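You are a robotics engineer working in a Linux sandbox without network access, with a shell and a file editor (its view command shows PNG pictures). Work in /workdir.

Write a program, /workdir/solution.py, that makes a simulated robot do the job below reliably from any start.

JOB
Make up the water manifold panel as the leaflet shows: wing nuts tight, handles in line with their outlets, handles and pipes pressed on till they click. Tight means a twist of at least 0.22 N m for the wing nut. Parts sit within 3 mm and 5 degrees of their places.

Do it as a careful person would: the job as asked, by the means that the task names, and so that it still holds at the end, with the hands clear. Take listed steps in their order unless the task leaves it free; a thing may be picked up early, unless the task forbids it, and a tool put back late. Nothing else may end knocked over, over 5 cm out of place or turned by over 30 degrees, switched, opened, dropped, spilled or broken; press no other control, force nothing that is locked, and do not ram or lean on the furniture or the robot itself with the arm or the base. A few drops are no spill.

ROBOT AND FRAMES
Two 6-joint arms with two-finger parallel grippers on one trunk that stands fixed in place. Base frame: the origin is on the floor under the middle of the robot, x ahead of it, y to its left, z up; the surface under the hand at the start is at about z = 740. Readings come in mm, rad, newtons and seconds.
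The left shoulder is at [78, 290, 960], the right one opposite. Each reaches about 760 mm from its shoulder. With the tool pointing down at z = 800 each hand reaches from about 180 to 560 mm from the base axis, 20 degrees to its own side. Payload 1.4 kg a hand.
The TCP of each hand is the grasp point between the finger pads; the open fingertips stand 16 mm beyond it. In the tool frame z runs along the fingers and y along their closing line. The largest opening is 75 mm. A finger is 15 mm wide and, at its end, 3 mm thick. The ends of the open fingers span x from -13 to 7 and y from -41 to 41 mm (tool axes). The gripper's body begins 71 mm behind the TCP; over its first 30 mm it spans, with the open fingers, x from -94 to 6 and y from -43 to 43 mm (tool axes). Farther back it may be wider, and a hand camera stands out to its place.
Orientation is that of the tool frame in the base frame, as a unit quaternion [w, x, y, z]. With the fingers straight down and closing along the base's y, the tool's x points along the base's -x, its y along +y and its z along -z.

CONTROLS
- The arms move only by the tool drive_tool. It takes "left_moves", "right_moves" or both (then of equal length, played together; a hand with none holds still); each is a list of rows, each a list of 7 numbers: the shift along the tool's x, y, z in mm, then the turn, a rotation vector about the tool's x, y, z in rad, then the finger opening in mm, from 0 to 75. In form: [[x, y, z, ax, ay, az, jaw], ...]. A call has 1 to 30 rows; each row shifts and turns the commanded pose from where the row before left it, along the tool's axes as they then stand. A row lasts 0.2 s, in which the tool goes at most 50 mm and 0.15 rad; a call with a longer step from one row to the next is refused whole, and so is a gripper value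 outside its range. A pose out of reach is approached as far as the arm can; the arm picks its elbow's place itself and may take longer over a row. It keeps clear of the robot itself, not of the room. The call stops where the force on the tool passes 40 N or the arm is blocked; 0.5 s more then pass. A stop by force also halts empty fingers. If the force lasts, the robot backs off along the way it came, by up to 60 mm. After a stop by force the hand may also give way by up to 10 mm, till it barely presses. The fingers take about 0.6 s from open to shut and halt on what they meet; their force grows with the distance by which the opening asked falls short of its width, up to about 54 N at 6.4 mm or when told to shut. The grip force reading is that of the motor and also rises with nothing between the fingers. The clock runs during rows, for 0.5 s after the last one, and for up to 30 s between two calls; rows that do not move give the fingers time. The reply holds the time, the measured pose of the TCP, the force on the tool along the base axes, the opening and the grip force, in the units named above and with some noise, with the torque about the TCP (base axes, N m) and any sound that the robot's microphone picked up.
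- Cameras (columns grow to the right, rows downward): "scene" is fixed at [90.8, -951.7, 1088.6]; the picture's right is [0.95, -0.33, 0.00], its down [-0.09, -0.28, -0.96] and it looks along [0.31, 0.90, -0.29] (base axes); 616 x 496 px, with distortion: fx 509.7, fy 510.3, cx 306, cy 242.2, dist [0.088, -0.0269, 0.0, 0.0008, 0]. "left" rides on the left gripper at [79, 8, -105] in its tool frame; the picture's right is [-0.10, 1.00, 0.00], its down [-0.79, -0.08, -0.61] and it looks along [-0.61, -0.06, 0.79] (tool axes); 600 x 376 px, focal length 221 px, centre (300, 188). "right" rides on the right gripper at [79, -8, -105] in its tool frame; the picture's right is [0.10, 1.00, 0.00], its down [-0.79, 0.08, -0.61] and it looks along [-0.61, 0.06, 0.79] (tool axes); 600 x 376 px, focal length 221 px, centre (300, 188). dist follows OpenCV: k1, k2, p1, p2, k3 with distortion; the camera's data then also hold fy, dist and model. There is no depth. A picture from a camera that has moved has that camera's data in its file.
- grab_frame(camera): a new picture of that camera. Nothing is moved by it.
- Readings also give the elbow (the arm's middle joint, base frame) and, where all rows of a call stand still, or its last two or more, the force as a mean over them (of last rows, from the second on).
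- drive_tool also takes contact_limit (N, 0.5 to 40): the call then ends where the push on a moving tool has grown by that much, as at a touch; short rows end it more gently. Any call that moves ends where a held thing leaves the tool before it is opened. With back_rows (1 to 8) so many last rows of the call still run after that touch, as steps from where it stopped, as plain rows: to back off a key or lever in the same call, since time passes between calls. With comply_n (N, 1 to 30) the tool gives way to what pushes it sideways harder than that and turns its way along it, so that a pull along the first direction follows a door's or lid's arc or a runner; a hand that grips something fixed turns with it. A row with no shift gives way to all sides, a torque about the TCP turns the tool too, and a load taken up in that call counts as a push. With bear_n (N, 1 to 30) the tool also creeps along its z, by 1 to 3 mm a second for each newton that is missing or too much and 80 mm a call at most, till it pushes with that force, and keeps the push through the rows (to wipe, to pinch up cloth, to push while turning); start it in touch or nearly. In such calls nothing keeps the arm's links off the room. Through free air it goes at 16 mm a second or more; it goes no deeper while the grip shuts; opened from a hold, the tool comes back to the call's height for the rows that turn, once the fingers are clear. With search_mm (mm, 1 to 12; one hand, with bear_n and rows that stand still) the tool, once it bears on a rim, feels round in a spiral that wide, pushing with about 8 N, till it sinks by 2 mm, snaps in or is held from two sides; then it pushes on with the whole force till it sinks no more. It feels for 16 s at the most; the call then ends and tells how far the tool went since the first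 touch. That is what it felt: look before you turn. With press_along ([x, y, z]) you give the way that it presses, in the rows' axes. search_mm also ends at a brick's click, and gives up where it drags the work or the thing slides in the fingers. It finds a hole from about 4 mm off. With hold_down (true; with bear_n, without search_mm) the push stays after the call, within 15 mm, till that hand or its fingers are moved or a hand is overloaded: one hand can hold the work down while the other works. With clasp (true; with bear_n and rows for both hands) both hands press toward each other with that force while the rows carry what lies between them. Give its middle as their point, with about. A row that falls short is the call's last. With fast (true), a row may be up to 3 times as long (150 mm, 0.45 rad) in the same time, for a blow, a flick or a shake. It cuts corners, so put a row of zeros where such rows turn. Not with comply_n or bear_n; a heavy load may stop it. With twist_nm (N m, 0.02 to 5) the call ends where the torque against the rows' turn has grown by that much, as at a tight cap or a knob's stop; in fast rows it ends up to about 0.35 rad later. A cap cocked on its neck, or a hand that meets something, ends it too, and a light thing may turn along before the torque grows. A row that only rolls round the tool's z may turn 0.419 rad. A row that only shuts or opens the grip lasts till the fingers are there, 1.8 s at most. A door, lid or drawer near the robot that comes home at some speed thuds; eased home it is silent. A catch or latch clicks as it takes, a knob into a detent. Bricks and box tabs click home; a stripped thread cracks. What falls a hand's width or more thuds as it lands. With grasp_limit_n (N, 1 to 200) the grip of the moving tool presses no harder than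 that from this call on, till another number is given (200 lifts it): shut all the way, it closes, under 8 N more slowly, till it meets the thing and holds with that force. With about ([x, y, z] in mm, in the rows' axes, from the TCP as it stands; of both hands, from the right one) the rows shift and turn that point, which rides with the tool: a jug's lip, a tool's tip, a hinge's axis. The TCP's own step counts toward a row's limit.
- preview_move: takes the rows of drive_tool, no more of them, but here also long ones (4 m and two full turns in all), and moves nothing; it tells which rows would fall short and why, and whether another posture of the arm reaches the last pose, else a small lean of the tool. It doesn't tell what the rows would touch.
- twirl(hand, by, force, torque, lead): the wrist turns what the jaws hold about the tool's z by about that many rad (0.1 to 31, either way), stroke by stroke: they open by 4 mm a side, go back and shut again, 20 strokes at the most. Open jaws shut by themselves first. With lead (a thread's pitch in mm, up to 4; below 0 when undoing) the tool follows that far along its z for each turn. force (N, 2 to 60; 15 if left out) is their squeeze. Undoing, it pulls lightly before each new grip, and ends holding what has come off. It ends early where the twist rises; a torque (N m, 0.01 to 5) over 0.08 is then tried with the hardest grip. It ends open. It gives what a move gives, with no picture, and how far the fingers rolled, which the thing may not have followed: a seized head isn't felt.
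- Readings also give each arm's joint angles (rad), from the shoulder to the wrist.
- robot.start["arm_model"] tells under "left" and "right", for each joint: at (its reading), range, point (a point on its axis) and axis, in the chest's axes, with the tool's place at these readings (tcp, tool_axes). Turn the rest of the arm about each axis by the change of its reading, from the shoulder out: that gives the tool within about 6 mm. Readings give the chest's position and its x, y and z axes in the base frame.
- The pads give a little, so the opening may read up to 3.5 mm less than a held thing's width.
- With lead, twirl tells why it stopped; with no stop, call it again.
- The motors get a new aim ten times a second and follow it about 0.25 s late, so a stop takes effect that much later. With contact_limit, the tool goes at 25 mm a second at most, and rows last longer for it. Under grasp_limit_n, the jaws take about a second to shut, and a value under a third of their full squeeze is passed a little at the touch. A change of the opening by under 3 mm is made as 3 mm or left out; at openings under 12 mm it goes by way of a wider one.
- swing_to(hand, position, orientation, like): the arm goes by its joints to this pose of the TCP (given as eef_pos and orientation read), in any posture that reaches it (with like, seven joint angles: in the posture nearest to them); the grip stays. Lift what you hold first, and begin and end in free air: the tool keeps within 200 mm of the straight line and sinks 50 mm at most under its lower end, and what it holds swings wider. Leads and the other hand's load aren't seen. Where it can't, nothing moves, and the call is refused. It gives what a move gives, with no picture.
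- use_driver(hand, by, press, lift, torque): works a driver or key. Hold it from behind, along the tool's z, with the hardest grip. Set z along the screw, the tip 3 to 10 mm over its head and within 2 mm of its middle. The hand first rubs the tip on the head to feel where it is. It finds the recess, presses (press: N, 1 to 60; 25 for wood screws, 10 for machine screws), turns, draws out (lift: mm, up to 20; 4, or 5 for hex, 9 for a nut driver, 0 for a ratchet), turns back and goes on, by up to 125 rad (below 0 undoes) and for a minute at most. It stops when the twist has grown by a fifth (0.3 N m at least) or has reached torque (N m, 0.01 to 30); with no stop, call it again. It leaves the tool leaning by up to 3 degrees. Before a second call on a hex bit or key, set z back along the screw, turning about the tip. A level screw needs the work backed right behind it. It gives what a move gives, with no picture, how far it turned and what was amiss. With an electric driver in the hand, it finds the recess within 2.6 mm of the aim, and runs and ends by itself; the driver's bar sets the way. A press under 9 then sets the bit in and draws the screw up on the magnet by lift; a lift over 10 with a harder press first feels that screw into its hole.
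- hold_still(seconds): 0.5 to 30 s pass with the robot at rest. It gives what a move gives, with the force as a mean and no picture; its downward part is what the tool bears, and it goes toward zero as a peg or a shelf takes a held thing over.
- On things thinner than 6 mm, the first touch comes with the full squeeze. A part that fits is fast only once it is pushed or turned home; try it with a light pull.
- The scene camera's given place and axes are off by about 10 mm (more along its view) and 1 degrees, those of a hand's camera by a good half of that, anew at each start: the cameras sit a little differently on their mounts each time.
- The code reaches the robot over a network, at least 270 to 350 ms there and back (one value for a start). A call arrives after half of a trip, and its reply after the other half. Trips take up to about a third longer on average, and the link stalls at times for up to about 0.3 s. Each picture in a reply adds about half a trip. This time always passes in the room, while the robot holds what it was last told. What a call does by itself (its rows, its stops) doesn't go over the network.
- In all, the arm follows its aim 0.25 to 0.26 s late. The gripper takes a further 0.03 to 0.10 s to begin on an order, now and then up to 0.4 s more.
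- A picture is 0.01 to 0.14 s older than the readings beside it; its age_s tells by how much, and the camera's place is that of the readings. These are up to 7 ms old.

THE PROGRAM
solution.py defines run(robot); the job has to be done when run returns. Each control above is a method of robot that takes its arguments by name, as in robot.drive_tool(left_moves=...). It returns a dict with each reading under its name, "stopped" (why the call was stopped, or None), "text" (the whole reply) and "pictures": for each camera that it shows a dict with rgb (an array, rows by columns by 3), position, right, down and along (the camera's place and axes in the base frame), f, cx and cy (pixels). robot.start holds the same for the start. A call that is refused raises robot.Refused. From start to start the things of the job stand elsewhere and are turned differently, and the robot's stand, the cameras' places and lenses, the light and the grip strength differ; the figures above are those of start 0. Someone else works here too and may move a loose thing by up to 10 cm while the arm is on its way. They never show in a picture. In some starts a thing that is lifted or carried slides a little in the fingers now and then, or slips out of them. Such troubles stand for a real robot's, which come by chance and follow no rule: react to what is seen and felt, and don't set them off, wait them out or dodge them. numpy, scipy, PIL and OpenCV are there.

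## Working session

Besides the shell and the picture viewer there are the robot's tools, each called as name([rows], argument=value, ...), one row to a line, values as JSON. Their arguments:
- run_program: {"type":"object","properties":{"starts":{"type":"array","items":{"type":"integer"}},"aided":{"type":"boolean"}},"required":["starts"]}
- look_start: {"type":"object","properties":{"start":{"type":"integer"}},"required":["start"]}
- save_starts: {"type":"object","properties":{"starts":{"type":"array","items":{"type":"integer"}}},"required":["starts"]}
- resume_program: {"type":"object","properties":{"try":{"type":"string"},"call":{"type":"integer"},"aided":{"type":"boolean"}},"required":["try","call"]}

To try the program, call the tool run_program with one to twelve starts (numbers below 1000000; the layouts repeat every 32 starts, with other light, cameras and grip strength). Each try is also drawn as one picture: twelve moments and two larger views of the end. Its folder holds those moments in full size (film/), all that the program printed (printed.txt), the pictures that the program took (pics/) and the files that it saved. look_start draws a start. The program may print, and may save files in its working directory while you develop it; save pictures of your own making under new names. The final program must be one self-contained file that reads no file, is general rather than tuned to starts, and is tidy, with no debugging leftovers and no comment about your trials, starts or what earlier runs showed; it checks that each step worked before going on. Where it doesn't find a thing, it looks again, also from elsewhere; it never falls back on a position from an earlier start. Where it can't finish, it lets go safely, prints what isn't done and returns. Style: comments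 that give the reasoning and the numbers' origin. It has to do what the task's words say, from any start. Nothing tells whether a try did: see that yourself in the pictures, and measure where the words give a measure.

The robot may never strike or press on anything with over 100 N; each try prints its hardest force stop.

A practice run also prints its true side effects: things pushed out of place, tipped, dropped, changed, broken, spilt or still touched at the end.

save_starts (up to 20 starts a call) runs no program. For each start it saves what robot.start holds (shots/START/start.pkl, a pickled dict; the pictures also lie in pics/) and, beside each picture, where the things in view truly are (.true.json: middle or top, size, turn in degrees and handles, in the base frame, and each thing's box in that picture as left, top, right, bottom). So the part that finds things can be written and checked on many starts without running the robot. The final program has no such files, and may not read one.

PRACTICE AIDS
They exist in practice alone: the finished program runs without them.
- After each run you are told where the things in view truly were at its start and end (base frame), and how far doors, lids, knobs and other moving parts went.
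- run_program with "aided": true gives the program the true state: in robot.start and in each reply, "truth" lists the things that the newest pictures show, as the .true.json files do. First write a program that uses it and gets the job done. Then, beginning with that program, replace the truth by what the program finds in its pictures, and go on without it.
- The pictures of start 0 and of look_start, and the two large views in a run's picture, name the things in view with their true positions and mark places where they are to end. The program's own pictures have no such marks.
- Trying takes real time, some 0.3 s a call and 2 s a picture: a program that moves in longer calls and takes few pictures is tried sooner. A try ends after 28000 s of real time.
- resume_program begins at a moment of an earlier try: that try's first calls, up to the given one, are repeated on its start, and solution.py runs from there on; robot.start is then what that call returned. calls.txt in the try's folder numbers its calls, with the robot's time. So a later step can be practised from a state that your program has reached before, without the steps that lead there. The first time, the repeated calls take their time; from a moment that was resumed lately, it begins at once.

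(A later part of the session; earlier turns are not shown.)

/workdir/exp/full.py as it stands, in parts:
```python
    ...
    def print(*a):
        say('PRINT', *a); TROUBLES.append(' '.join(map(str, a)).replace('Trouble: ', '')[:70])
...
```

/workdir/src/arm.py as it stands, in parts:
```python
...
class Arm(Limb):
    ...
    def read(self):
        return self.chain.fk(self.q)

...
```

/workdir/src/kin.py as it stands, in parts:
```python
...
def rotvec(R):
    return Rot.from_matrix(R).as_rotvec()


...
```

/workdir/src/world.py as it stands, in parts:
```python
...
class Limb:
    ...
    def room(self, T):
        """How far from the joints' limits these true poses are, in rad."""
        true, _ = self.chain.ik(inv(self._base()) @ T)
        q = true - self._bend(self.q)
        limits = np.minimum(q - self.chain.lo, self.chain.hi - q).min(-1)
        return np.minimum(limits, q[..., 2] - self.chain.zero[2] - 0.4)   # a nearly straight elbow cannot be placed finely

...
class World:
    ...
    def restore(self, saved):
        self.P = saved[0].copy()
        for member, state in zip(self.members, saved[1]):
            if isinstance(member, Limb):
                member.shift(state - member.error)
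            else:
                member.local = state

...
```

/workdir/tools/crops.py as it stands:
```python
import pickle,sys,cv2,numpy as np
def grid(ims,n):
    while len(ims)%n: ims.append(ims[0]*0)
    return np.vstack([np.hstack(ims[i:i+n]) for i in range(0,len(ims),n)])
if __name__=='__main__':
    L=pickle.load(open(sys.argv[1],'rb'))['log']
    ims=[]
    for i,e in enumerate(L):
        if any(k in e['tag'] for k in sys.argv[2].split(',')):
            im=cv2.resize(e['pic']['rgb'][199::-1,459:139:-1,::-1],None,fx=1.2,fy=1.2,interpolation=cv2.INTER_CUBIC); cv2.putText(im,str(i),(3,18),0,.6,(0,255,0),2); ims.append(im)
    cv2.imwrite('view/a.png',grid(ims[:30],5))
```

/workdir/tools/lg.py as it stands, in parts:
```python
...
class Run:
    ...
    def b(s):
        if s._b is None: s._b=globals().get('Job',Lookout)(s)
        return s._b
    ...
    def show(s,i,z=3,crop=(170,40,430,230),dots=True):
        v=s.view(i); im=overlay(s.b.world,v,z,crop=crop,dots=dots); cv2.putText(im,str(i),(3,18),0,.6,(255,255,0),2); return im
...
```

run_program(starts=[0,2,28,16], aided=true)

```text
start 0: the program ran to its end; ended at 2584 s after 1079 calls; force stops 1, the hardest at 42 N; side effects: none; picture: runs/023_start0/film.png
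truly, at the start (base frame, mm): manifold panel middle [440.0, -133.0, 796.0], turned -90.0 degrees; hot manifold middle [482.0, -356.0, 779.0], turned -180.0 degrees; clamp bar middle [379.0, -464.0, 760.0], turned 0.0 degrees; cold manifold middle [480.0, 89.0, 779.0], turned 0.0 degrees; clamp bar middle [377.0, 196.0, 760.0], turned 0.0 degrees; wing nut middle [326.0, -352.0, 761.0], turned 35.0 degrees; red valve handle middle [288.0, -493.0, 763.0], turned -154.0 degrees; red pipe stub middle [566.0, -478.0, 799.0], turned -90.0 degrees; red valve handle middle [236.0, -397.0, 749.0], turned 44.0 degrees; red pipe stub middle [506.0, -478.0, 799.0], turned -90.0 degrees; red valve handle middle [331.0, -436.0, 763.0], turned 102.0 degrees; red pipe stub middle [446.0, -478.0, 799.0], turned -90.0 degrees; wing nut middle [328.0, 210.0, 761.0], turned 30.0 degrees; blue valve handle middle [265.0, -8.0, 748.0], turned 0.0 degrees; blue pipe stub middle [564.0, 212.0, 799.0], turned -90.0 degrees; blue valve handle middle [264.0, 206.0, 748.0], turned 44.0 degrees
truly, at the end (base frame, mm): manifold panel middle [443.0, -133.0, 796.0], turned -90.0 degrees; hot manifold middle [509.0, -126.0, 803.0], turned -90.0 degrees; clamp bar middle [443.0, -225.0, 818.0], turned 91.0 degrees; cold manifold middle [378.0, -127.0, 803.0], turned 90.0 degrees; clamp bar middle [442.0, -40.0, 818.0], turned 90.0 degrees; wing nut middle [443.0, -225.0, 834.0], turned 52.0 degrees; red valve handle middle [511.0, -132.0, 820.0], turned -90.0 degrees; red pipe stub middle [551.0, -82.0, 854.0], turned -66.0 degrees; red valve handle middle [510.0, -82.0, 820.0], turned -88.0 degrees; red pipe stub middle [552.0, -132.0, 854.0], turned -44.0 degrees; red valve handle middle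 [511.0, -182.0, 820.0], turned 90.0 degrees; red pipe stub middle [552.0, -182.0, 854.0], turned -60.0 degrees; wing nut middle [443.0, -41.0, 834.0], turned 14.0 degrees; blue valve handle middle [376.0, -183.0, 820.0], turned -83.0 degrees; blue pipe stub middle [335.0, -183.0, 854.0], turned -180.0 degrees; blue valve handle middle [376.0, -133.0, 820.0], turned 88.0 degrees
2 troubles: the red handle has not clicked; the red pipe does not go onto its seat; The panel is made up.

start 2: the program ran to its end; ended at 2810 s after 1176 calls; force stops 0; side effects: none; picture: runs/023_start2/film.png
truly, at the start (base frame, mm): manifold panel middle [379.0, -256.0, 796.0], turned -91.0 degrees; hot manifold middle [464.0, -526.0, 779.0], turned 0.0 degrees; clamp bar middle [501.0, -437.0, 760.0], turned -95.0 degrees; cold manifold middle [423.0, -34.0, 779.0], turned -1.0 degrees; clamp bar middle [321.0, 75.0, 760.0], turned -1.0 degrees; wing nut middle [218.0, -296.0, 761.0], turned -60.0 degrees; red valve handle middle [218.0, -224.0, 763.0], turned 19.0 degrees; red pipe stub middle [500.0, -602.0, 799.0], turned -91.0 degrees; red valve handle middle [336.0, -425.0, 763.0], turned 127.0 degrees; red pipe stub middle [440.0, -602.0, 799.0], turned -91.0 degrees; red valve handle middle [313.0, -491.0, 763.0], turned 18.0 degrees; red pipe stub middle [380.0, -601.0, 799.0], turned -91.0 degrees; wing nut middle [267.0, 113.0, 761.0], turned 58.0 degrees; blue valve handle middle [262.0, -79.0, 763.0], turned 100.0 degrees; blue pipe stub middle [508.0, 88.0, 799.0], turned -91.0 degrees; blue valve handle middle [254.0, -19.0, 763.0], turned -91.0 degrees
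truly, at the end (base frame, mm): manifold panel middle [379.0, -253.0, 796.0], turned -90.0 degrees; hot manifold middle [445.0, -247.0, 803.0], turned -90.0 degrees; clamp bar middle [379.0, -345.0, 818.0], turned -90.0 degrees; cold manifold middle [314.0, -247.0, 803.0], turned 89.0 degrees; clamp bar middle [380.0, -160.0, 818.0], turned -90.0 degrees; wing nut middle [380.0, -161.0, 834.0], turned -4.0 degrees; red valve handle middle [447.0, -203.0, 820.0], turned -90.0 degrees; red pipe stub middle [488.0, -203.0, 854.0], turned -178.0 degrees; red valve handle middle [446.0, -253.0, 820.0], turned -90.0 degrees; red pipe stub middle [487.0, -253.0, 854.0], turned 121.0 degrees; red valve handle middle [446.0, -303.0, 820.0], turned 89.0 degrees; red pipe stub middle [487.0, -303.0, 854.0], turned 152.0 degrees; wing nut middle [378.0, -345.0, 834.0], turned 75.0 degrees; blue valve handle middle [312.0, -303.0, 820.0], turned 90.0 degrees; blue pipe stub middle [271.0, -303.0, 854.0], turned 167.0 degrees; blue valve handle middle [313.0, -203.0, 820.0], turned -90.0 degrees
3 troubles: the right camera does not find the panel; the right camera does not find the panel; the blue pipe does not go onto its seat; The panel is made up.

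start 28: the program ran to its end; ended at 334 s after 128 calls; force stops 0; side effects: manifold hot is still touched; picture: runs/023_start28/film.png
truly, at the start (base frame, mm): manifold panel middle [540.0, -90.0, 796.0], turned -90.0 degrees; hot manifold middle [581.0, -313.0, 779.0], turned 180.0 degrees; clamp bar middle [478.0, -420.0, 760.0], turned 0.0 degrees; cold manifold middle [581.0, 133.0, 779.0], turned 0.0 degrees; clamp bar middle [478.0, 240.0, 760.0], turned 0.0 degrees; wing nut middle [415.0, -445.0, 764.0], turned -90.0 degrees; red valve handle middle [414.0, -334.0, 763.0], turned -67.0 degrees; red pipe stub middle [665.0, -435.0, 799.0], turned -90.0 degrees; red valve handle middle [377.0, -160.0, 763.0], turned -145.0 degrees; red pipe stub middle [605.0, -435.0, 799.0], turned -90.0 degrees; red valve handle middle [364.0, -416.0, 757.0], turned -87.0 degrees; red pipe stub middle [545.0, -435.0, 799.0], turned -90.0 degrees; wing nut middle [403.0, 245.0, 761.0], turned 57.0 degrees; blue valve handle middle [412.0, 90.0, 763.0], turned -90.0 degrees; blue pipe stub middle [665.0, 255.0, 799.0], turned -90.0 degrees; blue valve handle middle [416.0, 128.0, 763.0], turned 106.0 degrees
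truly, at the end (base frame, mm): manifold panel middle [541.0, -90.0, 796.0], turned -90.0 degrees; hot manifold middle [608.0, -83.0, 856.0], turned -89.0 degrees; clamp bar middle [478.0, -420.0, 760.0], turned 0.0 degrees; cold manifold middle [581.0, 133.0, 779.0], turned 0.0 degrees; clamp bar middle [478.0, 240.0, 760.0], turned 0.0 degrees; wing nut middle [415.0, -445.0, 764.0], turned -90.0 degrees; red valve handle middle [414.0, -334.0, 763.0], turned -67.0 degrees; red pipe stub middle [665.0, -435.0, 799.0], turned -90.0 degrees; red valve handle middle [377.0, -160.0, 763.0], turned -145.0 degrees; red pipe stub middle [605.0, -435.0, 799.0], turned -90.0 degrees; red valve handle middle [362.0, -415.0, 754.0], turned -88.0 degrees; red pipe stub middle [545.0, -435.0, 799.0], turned -90.0 degrees; wing nut middle [403.0, 245.0, 761.0], turned 57.0 degrees; blue valve handle middle [412.0, 90.0, 763.0], turned -90.0 degrees; blue pipe stub middle [665.0, 255.0, 799.0], turned -90.0 degrees; blue valve handle middle [416.0, 128.0, 763.0], turned 106.0 degrees
0 troubles: the hot manifold does not go onto its seat

start 16: the program ran to its end; ended at 591 s after 209 calls; force stops 0; side effects: none; picture: runs/023_start16/film.png
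truly, at the start (base frame, mm): manifold panel middle [391.0, -97.0, 796.0], turned -90.0 degrees; hot manifold middle [431.0, -320.0, 779.0], turned 180.0 degrees; clamp bar middle [327.0, -427.0, 760.0], turned 0.0 degrees; cold manifold middle [434.0, 125.0, 779.0], turned 0.0 degrees; clamp bar middle [331.0, 233.0, 760.0], turned 0.0 degrees; wing nut middle [272.0, -420.0, 761.0], turned 14.0 degrees; red valve handle middle [231.0, -253.0, 763.0], turned 165.0 degrees; red pipe stub middle [514.0, -443.0, 799.0], turned -90.0 degrees; red valve handle middle [258.0, -309.0, 763.0], turned -47.0 degrees; red pipe stub middle [454.0, -443.0, 799.0], turned -90.0 degrees; red valve handle middle [261.0, -387.0, 763.0], turned -90.0 degrees; red pipe stub middle [394.0, -442.0, 799.0], turned -90.0 degrees; wing nut middle [268.0, 258.0, 764.0], turned -90.0 degrees; blue valve handle middle [209.0, -40.0, 748.0], turned 141.0 degrees; blue pipe stub middle [518.0, 247.0, 799.0], turned -90.0 degrees; blue valve handle middle [232.0, 100.0, 763.0], turned 155.0 degrees
truly, at the end (base frame, mm): manifold panel middle [391.0, -97.0, 796.0], turned -90.0 degrees; hot manifold middle [458.0, -91.0, 803.0], turned -90.0 degrees; clamp bar middle [346.0, -467.0, 772.0], turned 90.0 degrees; cold manifold middle [325.0, -91.0, 803.0], turned 90.0 degrees; clamp bar middle [392.0, -6.0, 818.0], turned 90.0 degrees; wing nut middle [272.0, -420.0, 761.0], turned 14.0 degrees; red valve handle middle [231.0, -253.0, 763.0], turned 165.0 degrees; red pipe stub middle [514.0, -443.0, 799.0], turned -90.0 degrees; red valve handle middle [258.0, -309.0, 763.0], turned -47.0 degrees; red pipe stub middle [454.0, -443.0, 799.0], turned -90.0 degrees; red valve handle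 middle [261.0, -387.0, 763.0], turned -90.0 degrees; red pipe stub middle [394.0, -442.0, 799.0], turned -90.0 degrees; blue valve handle middle [412.0, -328.0, 762.0], turned 97.0 degrees; blue pipe stub middle [518.0, 247.0, 799.0], turned -90.0 degrees; blue valve handle middle [232.0, 100.0, 763.0], turned 155.0 degrees; blue pipe stub middle [458.0, 247.0, 799.0], turned -90.0 degrees
10 troubles: the clamp bar slipped out of the fingers; I find no way to grip the clamp bar and put it in place; I find no way to grip the clamp bar and put it in place; I find no way to grip the clamp bar and put it in place; I find no way to grip the clamp bar and put it in place; I find no way to grip the clamp bar and put it in place; I find no way to grip the clamp bar and put it in place; Not done: 3 x red pipe not fitted, 3 x blue pipe not fitted, 3 x red h
```

```bash
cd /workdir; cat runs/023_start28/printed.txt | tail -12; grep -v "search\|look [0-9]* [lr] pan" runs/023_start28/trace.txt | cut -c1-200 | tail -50
```

```text
0 troubles: the hot manifold does not go onto its seat
[102 489s]  down [0.8 2.4 8.3] t1.0 y-0.2 F [8.6, 6.1, 2.3]
[103 503s]  down [1.  1.7 5.2] t0.5 y-0.6 F [-3.7, -1.5, -0.7]
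[104 515s]  down [1.3 0.7 3.9] t0.4 y-0.8 F [-13.0, -7.0, -0.7]
[107 537s]  down [0.2 2.9 8.2] t0.3 y0.1 F [-10.8, -6.5, -1.1]
[108 551s]  down [0.2 2.  5. ] t0.5 y-0.7 F [8.0, 6.8, 1.9]
[109 563s]  down [0.5 1.5 3.9] t0.5 y-0.9 F [-12.2, -6.8, 0.9]
[112 585s]  down [-1.1  0.5  5.4] t1.0 y0.5 F [3.8, 2.5, -3.0]
[113 593s]  down [0.2 0.1 5. ] t0.8 y0.1 F [-12.0, -7.2, -2.5]
[114 602s]  down [-0.3  0.2  1.3] t0.2 y0.2 F [-12.0, -7.1, -2.0]
[115 616s]  down [ 0.5 -1.3 -0.8] t0.1 y-0.0 F [-11.1, -6.2, -1.2]
[120 644s]  down [0.8 0.1 5.2] t0.4 y-0.1 F [-5.1, -3.9, -2.9]
[121 654s]  down [ 0.6 -0.   1.3] t0.4 y0.0 F [-5.1, -3.4, -2.8]
[122 665s]  down [ 1.2 -1.2  0.5] t0.3 y-0.3 F [6.0, 3.8, -2.0]
[126 681s] PRINT Trouble: the hot manifold does not go onto its seat
[126 681s] STEP fit_manifold cold manifold
[128 690s] PRINT d, self.spots(part))[:, None] @ part.kind.same).reshape(-1, 4, 4)
              ~~~~~~~~~~~~~~~~~~~~~~~~~~~~~~~~~~~~~~~~~~~~~~~~~~~~~^~~~~~~~~~~~~~~~
ValueError: matmul: Input operand 1 has a mismatch in its core dimension 0, with gufunc signature (n?,k),(k,m?)->(n?,m?) (size 4 is different from 1)

[128 690s] Traceback (most recent call last):
  File "solution.py", line 2324, in run
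    try: experiment(r)
         ~~~~~~~~~~^^^
  File "solution.py", line 2396, in experiment
    else: RUN(robot)
          ~~~^^^^^^^
  File "solution.py", line 2257, in run
    job.build()
    ~~~~~~~~~^^
  File "solution.py", line 2249, in build
    troubles[part] += not self.attempt(step, part)
                          ~~~~~~~~~~~~^^^^^^^^^^^^
  File "solution.py", line 2302, in <lambda>
    f = getattr(cls, name); setattr(cls, name, lambda s, *a, **k: g(f, s, *a, **k))
                                                                  ~^^^^^^^^^^^^^^^
  File "solution.py", line 2354, in _
    say('STEP', step.__name__, *[getattr(x, 'name', '') for x in a[:1]]); ok = f(b, step, *a)
                                                                               ~^^^^^^^^^^^^^
  File "solution.py", line 2233, in attempt
    self.recover()
    ~~~~~~~~~~~~^^
  File "solution.py", line 2007, in recover
    self.put_away(arm)
    ~~~~~~~~~~~~~^^^^^
  File "solution.py", line 2012, in put_away
    places = (resting_places(part.kind, self.spots(part))[:, None] @ part.kind.same).reshape(-1, 4, 4)
              ~~~~~~~~~~~~~~~~~~~~~~~~~~~~~~~~~~~~~~~~~~~~~~~~~~~~~^~~~~~~~~~~~~~~~
ValueError: matmul: Input operand 1 has a mismatch in its core dimension 0, with gufunc signature (n?,k),(k,m?)->(n?,m?) (size 4 is different from 1)

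[128 690s] PRINT calls 128 secs 690 cpu 58
```

```bash
cd /workdir; grep -n "STEP\|PRINT\|CHECK\|MARK" runs/023_start0/trace.txt | grep -v MARK | cut -c1-170
```

```text
1:[0 10s] STEP <lambda> tray
35:[52 121s] STEP fit_manifold hot manifold
49:[73 220s] CHECK hot manifold [ 0.7  0.3 -0.1] t0.9 y0.1 true-est [-0.2 -0.6 -1. ] yaw 0 tilt 0
51:[73 220s] STEP fit_manifold cold manifold
65:[94 311s] CHECK cold manifold [-0.2  0.3  0.1] t0.5 y-0.1 true-est [-0.2 -0.6 -1. ] yaw 0 tilt 0
67:[94 311s] STEP fit_bar clamp bar
84:[121 413s] CHECK clamp bar [-0.6 -0.2  0.6] t1.1 y0.3 true-est [ 0.5 -0.7 -0.5] yaw 0 tilt 0
86:[121 413s] STEP fit_bar clamp bar
103:[147 509s] CHECK clamp bar [-0.1 -0.4  0.1] t2.3 y0.2 true-est [-0.8  0.1 -0. ] yaw 0 tilt 0
107:[152 527s] STEP fit_nut wing nut
121:[176 615s] CHECK wing nut [0.6 0.2 0.5] t2.2 y-3.8 true-est [ 0.6  0.1 -0.4] yaw 44 tilt 0
155:[351 1474s] STEP fit_nut wing nut
168:[372 1549s] CHECK wing nut [-0.1  0.2 -0.3] t1.7 y-1.7 true-est [-0.2 -0.1  0.5] yaw -13 tilt 0
200:[534 2377s] STEP fit_handle red handle
220:[563 2455s] CHECK red handle [0.2 0.1 1.1] t0.2 y-0.8 true-est [ 0.8  0.9 -1. ] yaw 1 tilt 0
222:[563 2455s] STEP fit_handle red handle
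267:[627 2673s] PRINT Trouble: the red handle has not clicked
268:[627 2673s] STEP fit_handle red handle
306:[657 2775s] CHECK red handle [0.2 0.1 1.2] t0.3 y-0.4 true-est [-0.2 -0.  -1.2] yaw 0 tilt 0
308:[657 2775s] STEP fit_handle blue handle
365:[701 2935s] CHECK blue handle [ 0.1  0.  -0.6] t0.3 y-0.2 true-est [-0.1  0.   0.6] yaw -2 tilt 0
367:[701 2935s] STEP fit_handle blue handle
436:[753 3126s] CHECK blue handle [-0.2 -0.   0.1] t0.8 y-0.1 true-est [ 0.1 -0.  -0.1] yaw 7 tilt 0
438:[753 3126s] STEP fit_handle blue handle
472:[779 3205s] CHECK blue handle [0.1 0.2 0.7] t0.1 y1.1 true?
474:[779 3205s] STEP fit_handle red handle
514:[808 3290s] CHECK red handle [0.2 0.2 1.2] t0.4 y0.4 true-est [ 0.9 -0.2 -1.2] yaw 1 tilt 0
516:[808 3290s] STEP fit_pipe red pipe
555:[837 3368s] CHECK red pipe [0.  0.1 0. ] t0.4 y-0.2 true-est [-0.3 -0.2 -0. ] yaw 30 tilt 0
557:[837 3368s] STEP fit_pipe red pipe
596:[865 3450s] CHECK red pipe [0.1 0.2 0. ] t0.3 y0.0 true-est [-0.3 -0.3 -0. ] yaw 46 tilt 0
598:[865 3450s] STEP fit_pipe red pipe
682:[928 3662s] PRINT Trouble: the red pipe does not go onto its seat
683:[928 3663s] STEP fit_pipe blue pipe
739:[971 3783s] CHECK blue pipe [ 0.4  0.  -0.8] t0.6 y-0.9 true?
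741:[971 3784s] STEP fit_pipe blue pipe
781:[999 3875s] CHECK blue pipe [-0.3 -0.5 -1.2] t0.9 y-0.1 true?
783:[999 3875s] STEP fit_pipe blue pipe
845:[1041 4007s] CHECK blue pipe [ 0.2  0.1 -0.3] t0.5 y0.9 true-est [0.8 0.3 0.3] yaw -90 tilt 0
847:[1041 4007s] STEP fit_pipe red pipe
901:[1078 4133s] CHECK red pipe [-0.3  0.   0.4] t0.7 y0.0 true-est [-0.2  0.8 -0.5] yaw 24 tilt 0
903:[1078 4133s] STEP park 
904:[1078 4133s] STEP park 
906:[1079 4137s] PRINT The panel is made up.
907:[1079 4137s] PRINT calls 1079 secs 4137 cpu 277
```

```bash
cd /workdir; sed -n '35,102p' runs/023_start28/trace.txt | cut -c1-150 | sed 's/^\[[0-9]* [0-9]*s\]//' | head -48
```

```text
 STEP fit_manifold hot manifold
  look 20 r pan 0.91 
  look 21 r pan 0.86 
  search red handle [ 362. -418.  756.] -> [ 362. -418.  756.] tilt 36 0.49
 ROUTE hot manifold [ 579. -315.  780.] tilt 0 cost 2.5 right w 30.4 d 8 lean [14. 14.] goal 0 [567. -91. 797.] 0s
  look 22 r pan 0.91 hotman 0.64 true-est [-0.1  0.1 -1.1] yaw -90 tilt 0
  look 23 r pan 0.88 hotman 0.60 true-est [-0.1  0.1 -1.2] yaw -90 tilt 0
  grip [-0.5  0.   1.4  0.  -0.2 -0.1] 29.7
  look 24 r pan 0.91 hotman 0.59 true-est [ 0.2  0.4 -1.6] yaw -90 tilt 1
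  look 25 r pan 0.80 hotman 0.61 [-5.3 -6.3 27.8] t4.6 y-1.4 true-est [ 0.3 -0.5 -1.4] yaw -1 tilt 5
  look 26 r pan 0.60 hotman 0.62 [-0.3  1.6 18. ] t0.3 y0.1 true-est [ 0.7  0.1 -1.4] yaw 0 tilt 1
  look 27 r pan 0.55 hotman 0.64 [-0.6  2.3 12.9] t0.9 y-0.1 true-est [-0.1 -0.4 -1.3] yaw 0 tilt 1
  look 28 r pan 0.66 hotman 0.60 [ 1.4  2.4 14.4] t0.2 y-0.2 true-est [-0.1  0.5 -0.9] yaw 0 tilt 1
  down [-0.1  0.7  6.1] t0.5 y-0.0 F [-11.5, -4.6, -1.1]
  down [-0.1  1.   4.9] t0.2 y-0.2 F [-12.2, -4.8, 2.7]
  down [-0.1  0.1  4.2] t0.3 y-0.3 F [-3.4, -2.1, 7.6]
  look 29 r pan 0.62 hotman 0.63 [-1.5  0.1  9.5] t4.0 y0.6 true-est [-0.1 -0.2 -0.9] yaw 1 tilt 4
  down [0.3 3.  8.1] t0.8 y-0.1 F [5.2, 1.5, 2.5]
  down [0.2 2.7 4.9] t0.7 y-0.4 F [8.1, 3.9, 2.6]
  down [0.4 1.9 4.1] t0.5 y-0.4 F [-9.2, -4.9, 0.3]
  look 30 r pan 0.70 hotman 0.63 [-1.6  1.7 13.6] t4.1 y0.3 true-est [-0.  -0.7 -1.3] yaw 0 tilt 3
  down [0.1 2.7 8.4] t1.0 y-0.0 F [9.0, 4.2, 2.6]
  down [0.3 1.6 5. ] t0.9 y-0.5 F [-13.3, -5.7, -3.4]
  down [0.7 0.7 4.2] t0.7 y-0.6 F [-4.2, -1.7, 2.3]
  look 31 r pan 0.77 hotman 0.64 [-0.5  0.6 17.8] t4.5 y0.8 true-est [-0.2  0.2 -1.9] yaw 1 tilt 4
  down [-0.1  2.5  6.9] t0.8 y-0.4 F [-0.7, -0.3, -0.3]
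  down [0.3 0.9 5.6] t0.2 y-0.7 F [6.8, 3.1, 4.0]
  down [0.4 0.2 4.6] t0.2 y-0.9 F [-12.6, -5.2, 1.6]
  look 32 r pan 0.84 hotman 0.66 [-1.3  1.3 14.4] t5.0 y1.2 true-est [ 0.6  0.3 -1.3] yaw 1 tilt 4
  down [-0.4  2.2  6.5] t0.9 y-0.2 F [9.1, 6.1, 1.0]
  down [-0.3  1.8  5.7] t0.4 y-0.4 F [-11.1, -6.5, -1.9]
  down [0.2 0.2 4.8] t0.8 y-0.6 F [6.0, 6.0, 4.3]
  look 33 r pan 0.87 hotman 0.72 [-1.2  1.8 12.2] t5.0 y0.8 true-est [ 0.5  0.  -0.5] yaw 1 tilt 4
  down [0.8 2.4 8.3] t1.0 y-0.2 F [8.6, 6.1, 2.3]
  down [1.  1.7 5.2] t0.5 y-0.6 F [-3.7, -1.5, -0.7]
  down [1.3 0.7 3.9] t0.4 y-0.8 F [-13.0, -7.0, -0.7]
  look 34 r pan 0.85 hotman 0.71 [ 0.5  1.8 18.1] t4.7 y1.4 true-est [-0.2 -0.4 -0.5] yaw 1 tilt 5
  down [0.2 2.9 8.2] t0.3 y0.1 F [-10.8, -6.5, -1.1]
  down [0.2 2.  5. ] t0.5 y-0.7 F [8.0, 6.8, 1.9]
  down [0.5 1.5 3.9] t0.5 y-0.9 F [-12.2, -6.8, 0.9]
  look 35 r pan 0.72 hotman 0.74 [-0.4  1.5 14.2] t4.4 y1.1 true-est [-0.3 -0.  -0. ] yaw 1 tilt 4
  down [-1.1  0.5  5.4] t1.0 y0.5 F [3.8, 2.5, -3.0]
  down [0.2 0.1 5. ] t0.8 y0.1 F [-12.0, -7.2, -2.5]
  down [-0.3  0.2  1.3] t0.2 y0.2 F [-12.0, -7.1, -2.0]
  down [ 0.5 -1.3 -0.8] t0.1 y-0.0 F [-11.1, -6.2, -1.2]
  look 36 r pan 0.67 hotman 0.73 [1.  0.3 4.6] t0.3 y-0.0 true-est [-0.6 -0.5 -1.1] yaw 0 tilt 0
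  look 37 r pan 0.72 hotman 0.72 [ 1.7  0.8 16. ] t0.4 y0.3 true-est [-1.3 -0.1 -0.6] yaw 1 tilt 0
  down [0.8 0.1 5.2] t0.4 y-0.1 F [-5.1, -3.9, -2.9]
```

```bash
cd /workdir; grep STROKE runs/023_start0/trace.txt | cut -c1-150; sed -n '200,267p' runs/023_start0/trace.txt | cut -c1-150 | sed 's/^\[[0-9]* [0-9]*s\]//'
```

```text
[184 647s] STROKE r w15 d8 lean 2 plan 3.24 True z 58.5  5N/-0.07
[199 734s] STROKE r w15 d8 lean 0 plan 3.24 False z 57.9  8N/0.07 8N/0.14 5N/0.14 2N/0.10 8N/0.09 6N/0.11 2N/0.12 6N/0.09
[208 790s] STROKE r w15 d8 lean 0 plan 3.24 False z 57.3  6N/0.09
[217 845s] STROKE r w15 d8 lean 0 plan 3.24 False z 56.7  6N/0.08
[226 897s] STROKE r w15 d8 lean 0 plan 3.24 False z 56.2  5N/0.12
[235 945s] STROKE r w15 d8 lean 0 plan 3.24 False z 55.6  4N/0.10
[244 986s] STROKE r w15 d8 lean 0 plan 3.24 False z 55.1  4N/0.10
[253 1010s] STROKE r w15 d8 lean 0 plan 3.24 True z 55.2  5N/-0.10
[268 1078s] STROKE r w15 d8 lean 0 plan 3.24 False z 54.7  6N/0.08 6N/0.10 7N/0.08 7N/0.12 7N/0.03 6N/0.09 5N/0.11 5N/0.12
[277 1123s] STROKE r w15 d8 lean 0 plan 3.24 False z 54.1  5N/0.07
[293 1198s] STROKE r w15 d8 lean 0 plan 3.24 False z 53.6  8N/0.08 7N/0.12 9N/0.07 9N/0.09 7N/0.07 7N/0.12 5N/0.10 7N/0.09
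[309 1273s] STROKE r w15 d11 lean 10 plan 3.24 False z 53.1  8N/0.14 9N/0.12 11N/0.14 8N/0.10 9N/0.11 8N/0.09 6N/0.10 4N/0.09
[325 1349s] STROKE r w15 d11 lean 0 plan 3.11 False z 52.7  2N/0.12 6N/0.11 8N/0.06 5N/0.09 6N/0.10 7N/0.06 5N/0.11 3N/0.12
[341 1430s] STROKE r w15 d11 lean 10 plan 3.24 False z 52.2  7N/0.10 6N/0.12 10N/0.12 10N/0.13 1N/0.09 8N/0.19 8N/0.31 7N/0.46
[351 1473s] STROKE r w15 d11 lean 10 plan 3.24 True z 52.1  8N/0.41 3N/0.70
[381 1601s] STROKE r w15 d8 lean 10 plan 2.70 False z 57.4  9N/0.07
[390 1662s] STROKE r w15 d8 lean 10 plan 3.11 False z 57.1  5N/0.10
[399 1721s] STROKE r w15 d8 lean 10 plan 3.24 False z 56.8  8N/0.10
[408 1778s] STROKE r w15 d8 lean 10 plan 3.11 False z 56.4  5N/0.09
[417 1836s] STROKE r w15 d8 lean 10 plan 3.11 False z 55.9  9N/0.10
[426 1891s] STROKE r w15 d8 lean 10 plan 3.11 False z 55.5  6N/0.11
[435 1940s] STROKE r w15 d8 lean 10 plan 3.24 True z 55.4  1N/-0.10
[450 2012s] STROKE r w38 d8 lean 10 plan 3.24 False z 54.9  3N/0.14 9N/0.13 9N/0.09 11N/0.10 11N/0.08 4N/0.11 12N/0.12 1N/0.10
[459 2045s] STROKE r w38 d8 lean 10 plan 3.24 True z 54.5  2N/-0.06
[474 2122s] STROKE r w15 d11 lean 10 plan 2.97 False z 54.1  7N/0.09 8N/0.11 9N/0.11 11N/0.08 4N/0.14 12N/0.09 11N/0.12 10N/0.11
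[489 2196s] STROKE r w15 d11 lean 10 plan 3.11 False z 53.7  4N/0.11 6N/0.09 4N/0.13 1N/0.09 3N/0.12 7N/0.08 10N/0.11 3N/0.13
[505 2266s] STROKE r w15 d11 lean 10 plan 3.24 False z 53.2  5N/0.08 5N/0.12 8N/0.10 6N/0.11 8N/0.13 7N/0.10 9N/0.08 8N/0.10
[521 2328s] STROKE r w15 d11 lean 10 plan 3.11 False z 52.6  11N/0.09 1N/0.08 9N/0.12 2N/0.09 1N/0.10 7N/0.11 8N/0.13 12N/0.09
[534 2377s] STROKE r w15 d11 lean 10 plan 3.11 True z 52.4  9N/0.21 4N/0.34 11N/0.54 8N/0.46 3N/0.72
 STEP fit_handle red handle
 ROUTE red handle [ 328. -440.  763.] tilt 0 cost 1.2 right w 16.0 d 10 lean [10. 10.] goal 0 [ 508. -187.  811.] 1s
  look 102 r pan 0.83 redhan 0.83 true-est [1.5 1.  0.2] yaw 12 tilt 0
  look 103 r pan 0.80 redhan 0.90 true-est [1.6 1.  0.1] yaw 12 tilt 0
  grip [ 0.1 -0.3 -0.9 -0.1 -0.2  0.1] 15.0
  look 104 r pan 0.83 redhan 0.88 true-est [1.5 1.1 0.3] yaw 12 tilt 0
  look 105 r pan 0.80 redhan 0.74 [ 1.9  3.1 39. ] t0.8 y0.6 true-est [ 0.2 -0.   0. ] yaw 1 tilt 1
  look 106 r pan 0.80 redhan 0.53 [-1.2  1.3 22.7] t0.1 y0.1 true-est [0.2 0.7 0.3] yaw 1 tilt 1
  look 107 r pan 0.81 redhan 0.54 [ 0.9  1.3 16.4] t0.3 y-0.1 true-est [ 0.1  0.7 -0.3] yaw 1 tilt 1
  look 108 r pan 0.76 redhan 0.65 [-0.4  0.2 15.6] t0.1 y0.1 true-est [ 0.4  0.7 -0.6] yaw 1 tilt 1
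  down [ 0.5 -0.1  8.5] t0.1 y-0.1 F [-0.7, 0.0, 0.5]
  down [0.5 0.  5. ] t0.2 y0.0 F [-3.2, -0.5, -0.3]
  look 109 r pan 0.74 redhan 0.63 [0.6 0.3 6.5] t0.2 y-0.1 true-est [ 0.3  0.7 -0.5] yaw 1 tilt 1
  press [0.  0.1 4.2] t0.3 y-0.0 F [-1.26, -0.18, 2.03] lead [ 0.3  0.7 -3.5] 
  press [-0.2  0.2  0.9] t0.4 y-0.0 F [0.66, 0.07, 7.51] lead [ 0.5  0.6 -5.2] 
  press [-0.1  0.5 -0.4] t0.3 y0.1 F [0.38, -0.19, 13.89] lead [ 0.4  0.3 -8.9] 
  press [-0.5  0.7 -1.7] t0.2 y0.1 F [1.21, 0.15, 18.95] lead [  0.9  -0.  -12.6] 
     4 {} [504.1, -181.6, 827.9] F [-2.84, -0.33, 23.98] M [-0.23, -0.22, -0.05] o 15.0  ['heard: snap']
  press [-0.8  0.6 -3.6] t0.1 y0.1 F [-2.84, -0.33, 23.98] lead [  1.2   0.1 -15.7] snap
  look 110 r pan 0.77 redhan 0.77 true-est [ 0.8  0.9 -1. ] yaw 1 tilt 0
 CHECK red handle [0.2 0.1 1.1] t0.2 y-0.8 true-est [ 0.8  0.9 -1. ] yaw 1 tilt 0
 MARK 08
 STEP fit_handle red handle
 ROUTE red handle [ 235. -399.  749.] tilt 179 cost 20.9 right w 16.0 d 10 lean [10. 10.] goal None [ 410. -378.  772.] 3s
  look 111 r pan 0.88 redhan 0.96 true-est [ 1.3  0.1 -0.6] yaw -46 tilt 180
  look 112 r pan 0.96 redhan 0.89 true-est [ 1.5 -0.  -0.7] yaw -46 tilt 180
  grip [-0.7  1.  -0.1  0.1  0.2 -0.1] 15.0
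  look 113 r pan 0.90 redhan 0.84 true-est [ 1.9 -0.1 -1.5] yaw -46 tilt 180
  look 114 r pan 0.86 redhan 0.80 true-est [ 1.   0.4 -1.1] yaw -29 tilt 178
  down [ 0.6 -1.7  1.  -0.2 -0.  -0.1] F [-7.8, 1.7, 1.7]
  look 115 r pan 0.84 redhan 0.83 true-est [1.3 1.5 0. ] yaw -29 tilt 180
 ROUTE red handle [ 410. -378.  763.] tilt 180 cost 15.6 right w 39.6 d 10 lean [30. 45.] goal None [329.  46. 768.] 3s
  look 116 r pan 0.98 redpip 0.43 redhan 0.80 true-est [ 1.2  1.5 -0.2] yaw -29 tilt 180
  look 117 r pan 0.95 redhan 0.80 true-est [ 1.2  1.4 -0.5] yaw -29 tilt 180
  grip [-0.1 -0.3  0.  -0.2  0.2 -0.1] 39.1
  look 118 r pan 0.96 redhan 0.83 true-est [ 1.4  0.7 -1.6] yaw -29 tilt 180
  look 119 r pan 0.71 redhan 0.65 true-est [ 0.4  0.2 -0.9] yaw -30 tilt 105
  down [ 0.7 -1.4  0.1 -0.1  0.2 -0.3] F [-2.6, -2.4, 2.0]
  look 120 r pan 0.67 redhan 0.87 true-est [-0.4 -0.5 -0.6] yaw -31 tilt 87
 ROUTE red handle [334.  49. 762.] tilt 87 cost 7.3 left w 39.6 d 12 lean [17. 70.] goal 1 [509. -87. 811.] 1s
  look 121 l pan 0.68 redhan 0.62 bluhan 0.40 true-est [-0.8 -0.1 -0.7] yaw -31 tilt 87
  look 122 l pan 0.71 redhan 0.61 true-est [-0.8 -0.1 -0.8] yaw -31 tilt 87
  grip [-2.5 -0.8 -0.6 -0.2  0.2 -0.1] 39.1
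  look 123 l pan 0.53 redhan 0.77 true-est [-1.3 -0.8  1.1] yaw -35 tilt 88
  look 124 l pan 0.48 colman 0.23 winnut 0.25 redhan 0.69 [ 1.2  0.2 37.4] t0.6 y1.4 true-est [-0.3  1.8 -0.4] yaw 1 tilt 2
  look 125 l pan 0.51 tra 0.38 winnut 0.23 redhan 0.71 [ 1.5  2.  23.7] t0.6 y0.2 true-est [-0.4  2.  -0.7] yaw 0 tilt 2
  look 126 l pan 0.49 winnut 0.32 redhan 0.72 [-0.2  1.3 15.5] t0.4 y0.1 true-est [ 0.2  1.6 -0.5] yaw -1 tilt 2
  down [ 0.8 -0.9 10.9] t1.3 y-0.4 F [-2.9, 2.4, -0.3]
  down [ 0.9 -1.9  7.8] t1.0 y-0.2 F [-2.7, 1.4, 0.5]
  down [ 1.5 -1.3  3.7] t1.1 y-0.0 F [6.7, -3.0, -1.3]
  look 127 l pan 0.57 colman 0.45 winnut 0.12 redhan 0.62 [ 0.1 -0.7  3.3] t1.3 y-0.1 true-est [ 0.1  1.6 -0.3] yaw -1 tilt 1
  press [ 1.5 -1.8  1.4] t1.3 y-0.1 F [-5.12, 2.22, 2.55] lead [ 0.5  0.4 -2.9] 
  press [ 1.3 -2.8  0.4] t1.8 y-0.3 F [-0.4, 1.6, 5.15] lead [ 0.7  1.3 -6.8] 
  press [ 0.7 -3.4 -0.2] t2.3 y-0.9 F [-2.13, 4.21, 7.69] lead [  1.1   1.8 -11. ] 
  press [ 0.5 -3.6 -1.2] t2.9 y-1.4 F [-4.54, 7.49, 10.53] lead [  1.1   1.9 -14.9] 
  press [ 0.1 -4.4 -2.2] t3.1 y-1.4 F [-7.38, 11.33, 14.85] lead [  1.3   2.6 -18.8] 
  press [ 0.  -4.7 -3. ] t3.4 y-1.7 F [-8.04, 13.06, 18.47] lead [  1.1   2.8 -23. ] 
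  press [-0.7 -5.1 -3.7] t4.0 y-1.6 F [-3.47, 11.78, 21.31] lead [  1.6   3.1 -27.1] 
  press [-1.  -5.3 -4.6] t4.6 y-1.8 F [-3.96, 12.22, 24.89] lead [  1.7   3.3 -31.2] 
  press [-0.9 -5.8 -6.8] t4.9 y-2.0 F [-9.59, 16.46, 30.76] lead [  1.5   3.7 -34. ] 
  press [ -1.8  -5.4 -10.4] t4.8 y-2.1 F [-9.08, 15.93, 31.08] lead [  2.4   3.4 -33.5] 
     4 {} [509.9, -72.3, 820.1] F [-12.36, 18.19, 33.92] M [2.82, -0.67, 0.24] o 39.1 stopped in row 3 (left hand): the force on the tool p
     2 {} [509.9, -72.3, 820.5] F [-8.14, 8.3, 14.13] M [2.44, -0.51, 0.04] o 39.1  ['stops so far: 1, the hardest at 42 N']
  press [ 0.5 -5.2 -0.6] t5.5 y-2.3 F [-8.14, 8.3, 14.13] lead [0. 0. 0.] 
     2 {} [510.3, -72.4, 820.3] F [-6.76, 6.42, 12.4] M [1.62, 0.02, 0.06] o 46.0  ['stops so far: 1, the hardest at 42 N']
     10 {} [511.2, -46.0, 827.9] F [6.59, -8.7, 0.67] M [-0.03, 0.1, 0.17] o 46.0  ['stops so far: 1, the hardest at 42 N']
  look 128 l pan 0.66 redhan 0.77 winnut 0.41 true-est [-0.4  0.9  1.1] yaw 5 tilt 0
 PRINT Trouble: the red handle has not clicked
```

```bash
cd /workdir; export OMP_NUM_THREADS=1; cat > /tmp/a.py <<'E'
exec(open("/workdir/tools/lg.py").read().split("if __na"+"me")[0])
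r=Run('023_start28'); b=r.b
for i in range(24,40):
    e=r.L['views'][i]; restore(b,copy.deepcopy(e)); a=b.arms[1]
    if a.held is None: continue
    G=inv(a.held.local); L=inv(b.panel.T)@a.held.T
    print(i,e['call'],'grip in part',G[:3,3].round(1),'z',np.degrees(G[:3,2]).round(),'y',np.degrees(G[:3,1]).round(),'part rot',np.degrees(rotvec(L[:3,:3])).round(1),'q',a.q.round(2),'room %.2f'%a.room(a.T), 'lead/F',(a.lead/abs(a.FRICTION)).round(1))
cv2.imwrite('view/a.png',grid([r.show(i,z=1.6,crop=(0,0,600,376)) for i in (28,33)],1))
E
python3 /tmp/a.py
```

```text
24 68 grip in part [ -1.6 -28.6   9.4] z [  9.  10. -56.] y [-57.  -0.  -9.] part rot [ -0.5   0.5 -90.3] q [0.1  1.   1.01 0.97 1.74 0.11] room 0.37 lead/F [ 0.1 -1.4 -0.7  0.5  0.6 -0. ]
25 70 grip in part [ -1.8 -28.6   9.9] z [ 10.  13. -55.] y [-56.  -0. -10.] part rot [-3.9  2.5 -1.3] q [ 0.38  1.05  0.81  1.09  1.45 -1.15] room 0.17 lead/F [-0.4 -0.8  0.3 -1.3 -0.2 -0.8]
26 72 grip in part [ -1.8 -28.6   9.9] z [ 10.  13. -55.] y [-56.  -0. -10.] part rot [-0.2  0.2  0.1] q [ 0.37  1.01  0.93  0.94  1.4  -1.17] room 0.29 lead/F [-0.6 -0.8  1.4 -0.7 -0.2 -0.2]
27 74 grip in part [ -1.8 -28.5   9.9] z [ 10.  13. -55.] y [-56.  -0. -10.] part rot [ 0.8  0.4 -0.1] q [ 0.37  1.01  0.96  0.92  1.38 -1.16] room 0.32 lead/F [-0.5 -0.5  0.9 -0.5  0.5 -0.2]
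28 76 grip in part [ -1.8 -28.6   9.9] z [ 10.  13. -55.] y [-56.  -0. -10.] part rot [ 0.2  0.2 -0.2] q [ 0.37  1.02  0.93  0.93  1.39 -1.16] room 0.29 lead/F [-0.6 -1.3  2.8 -1.6 -0.1 -0.3]
29 81 grip in part [ -1.9 -28.4  10.2] z [ 11.   9. -56.] y [-56.  -1. -11.] part rot [3.9 1.  0.5] q [ 0.37  1.01  0.96  0.91  1.4  -1.17] room 0.32 lead/F [-1.2 -0.5  0.2  0.1 -0.4 -0.1]
30 86 grip in part [ -2.  -27.7  10.9] z [ 11.   4. -56.] y [-56.  -1. -11.] part rot [4.1 0.6 0.3] q [ 0.4   1.03  0.91  0.96  1.48 -1.15] room 0.27 lead/F [-0.5 -0.7  0.9 -0.5 -0.  -0.2]
31 91 grip in part [ -2.  -26.2  10.2] z [ 13.   0. -56.] y [-56.  -1. -13.] part rot [4.3 1.6 0.7] q [ 0.42  1.07  0.83  1.02  1.55 -1.14] room 0.19 lead/F [-0.6 -0.5  1.2 -0.7  0.1 -0.2]
32 96 grip in part [ -2.3 -25.3  10.1] z [ 14.  -5. -55.] y [-56.  -1. -14.] part rot [4.6 1.8 1.1] q [ 0.44  1.1   0.8   1.03  1.64 -1.11] room 0.16 lead/F [-0.5 -0.7  1.  -0.5 -0.  -0.2]
33 101 grip in part [ -2.9 -24.9  11.1] z [ 15.  -9. -54.] y [-55.  -2. -15.] part rot [4.8 1.3 0.7] q [ 0.47  1.13  0.77  1.05  1.73 -1.08] room 0.13 lead/F [-0.7 -0.4  0.4 -0.1  0.1 -0.1]
34 106 grip in part [ -3.1 -23.9  10.6] z [ 17. -13. -53.] y [-55.  -1. -17.] part rot [4.  2.6 1.3] q [ 0.5   1.18  0.66  1.12  1.82 -1.06] room 0.02 lead/F [-0.5 -0.8  2.  -0.9  0.2 -0. ]
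35 111 grip in part [ -3.4 -23.2  10.4] z [ 19. -17. -51.] y [-54.  -2. -19.] part rot [4.  1.9 1.1] q [ 0.52  1.18  0.7   1.08  1.91 -1.03] room 0.06 lead/F [-0.4 -0.6  0.8 -0.2  0.  -0.1]
36 117 grip in part [ -3.4 -23.2  10.3] z [ 19. -17. -51.] y [-54.  -2. -19.] part rot [ 0.2  0.2 -0. ] q [ 0.54  1.24  0.65  1.09  1.98 -1.  ] room 0.01 lead/F [-0.1 -1.4  4.2 -2.8  0.3 -0.1]
37 119 grip in part [ -3.4 -23.2  10.2] z [ 19. -17. -51.] y [-54.  -2. -19.] part rot [0.4 0.1 0.3] q [ 0.54  1.23  0.64  1.12  1.98 -1.  ] room -0.00 lead/F [-0.1 -0.7  1.7 -0.7  0.2  0.1]
38 124 grip in part [ -3.4 -23.2  10.2] z [ 19. -17. -51.] y [-54.  -2. -19.] part rot [ 0.   0.3 -0.4] q [ 0.54  1.26  0.62  1.12  1.99 -0.99] room -0.02 lead/F [-0.2 -1.2  3.2 -2.   0.2 -0.3]
39 126 grip in part [ -3.4 -23.2  10.2] z [ 19. -17. -51.] y [-54.  -2. -19.] part rot [0.4 0.  0.1] q [ 0.54  1.24  0.61  1.13  1.99 -1.  ] room -0.03 lead/F [ 0.1 -1.4  3.5 -1.9  0.2  0. ]
```

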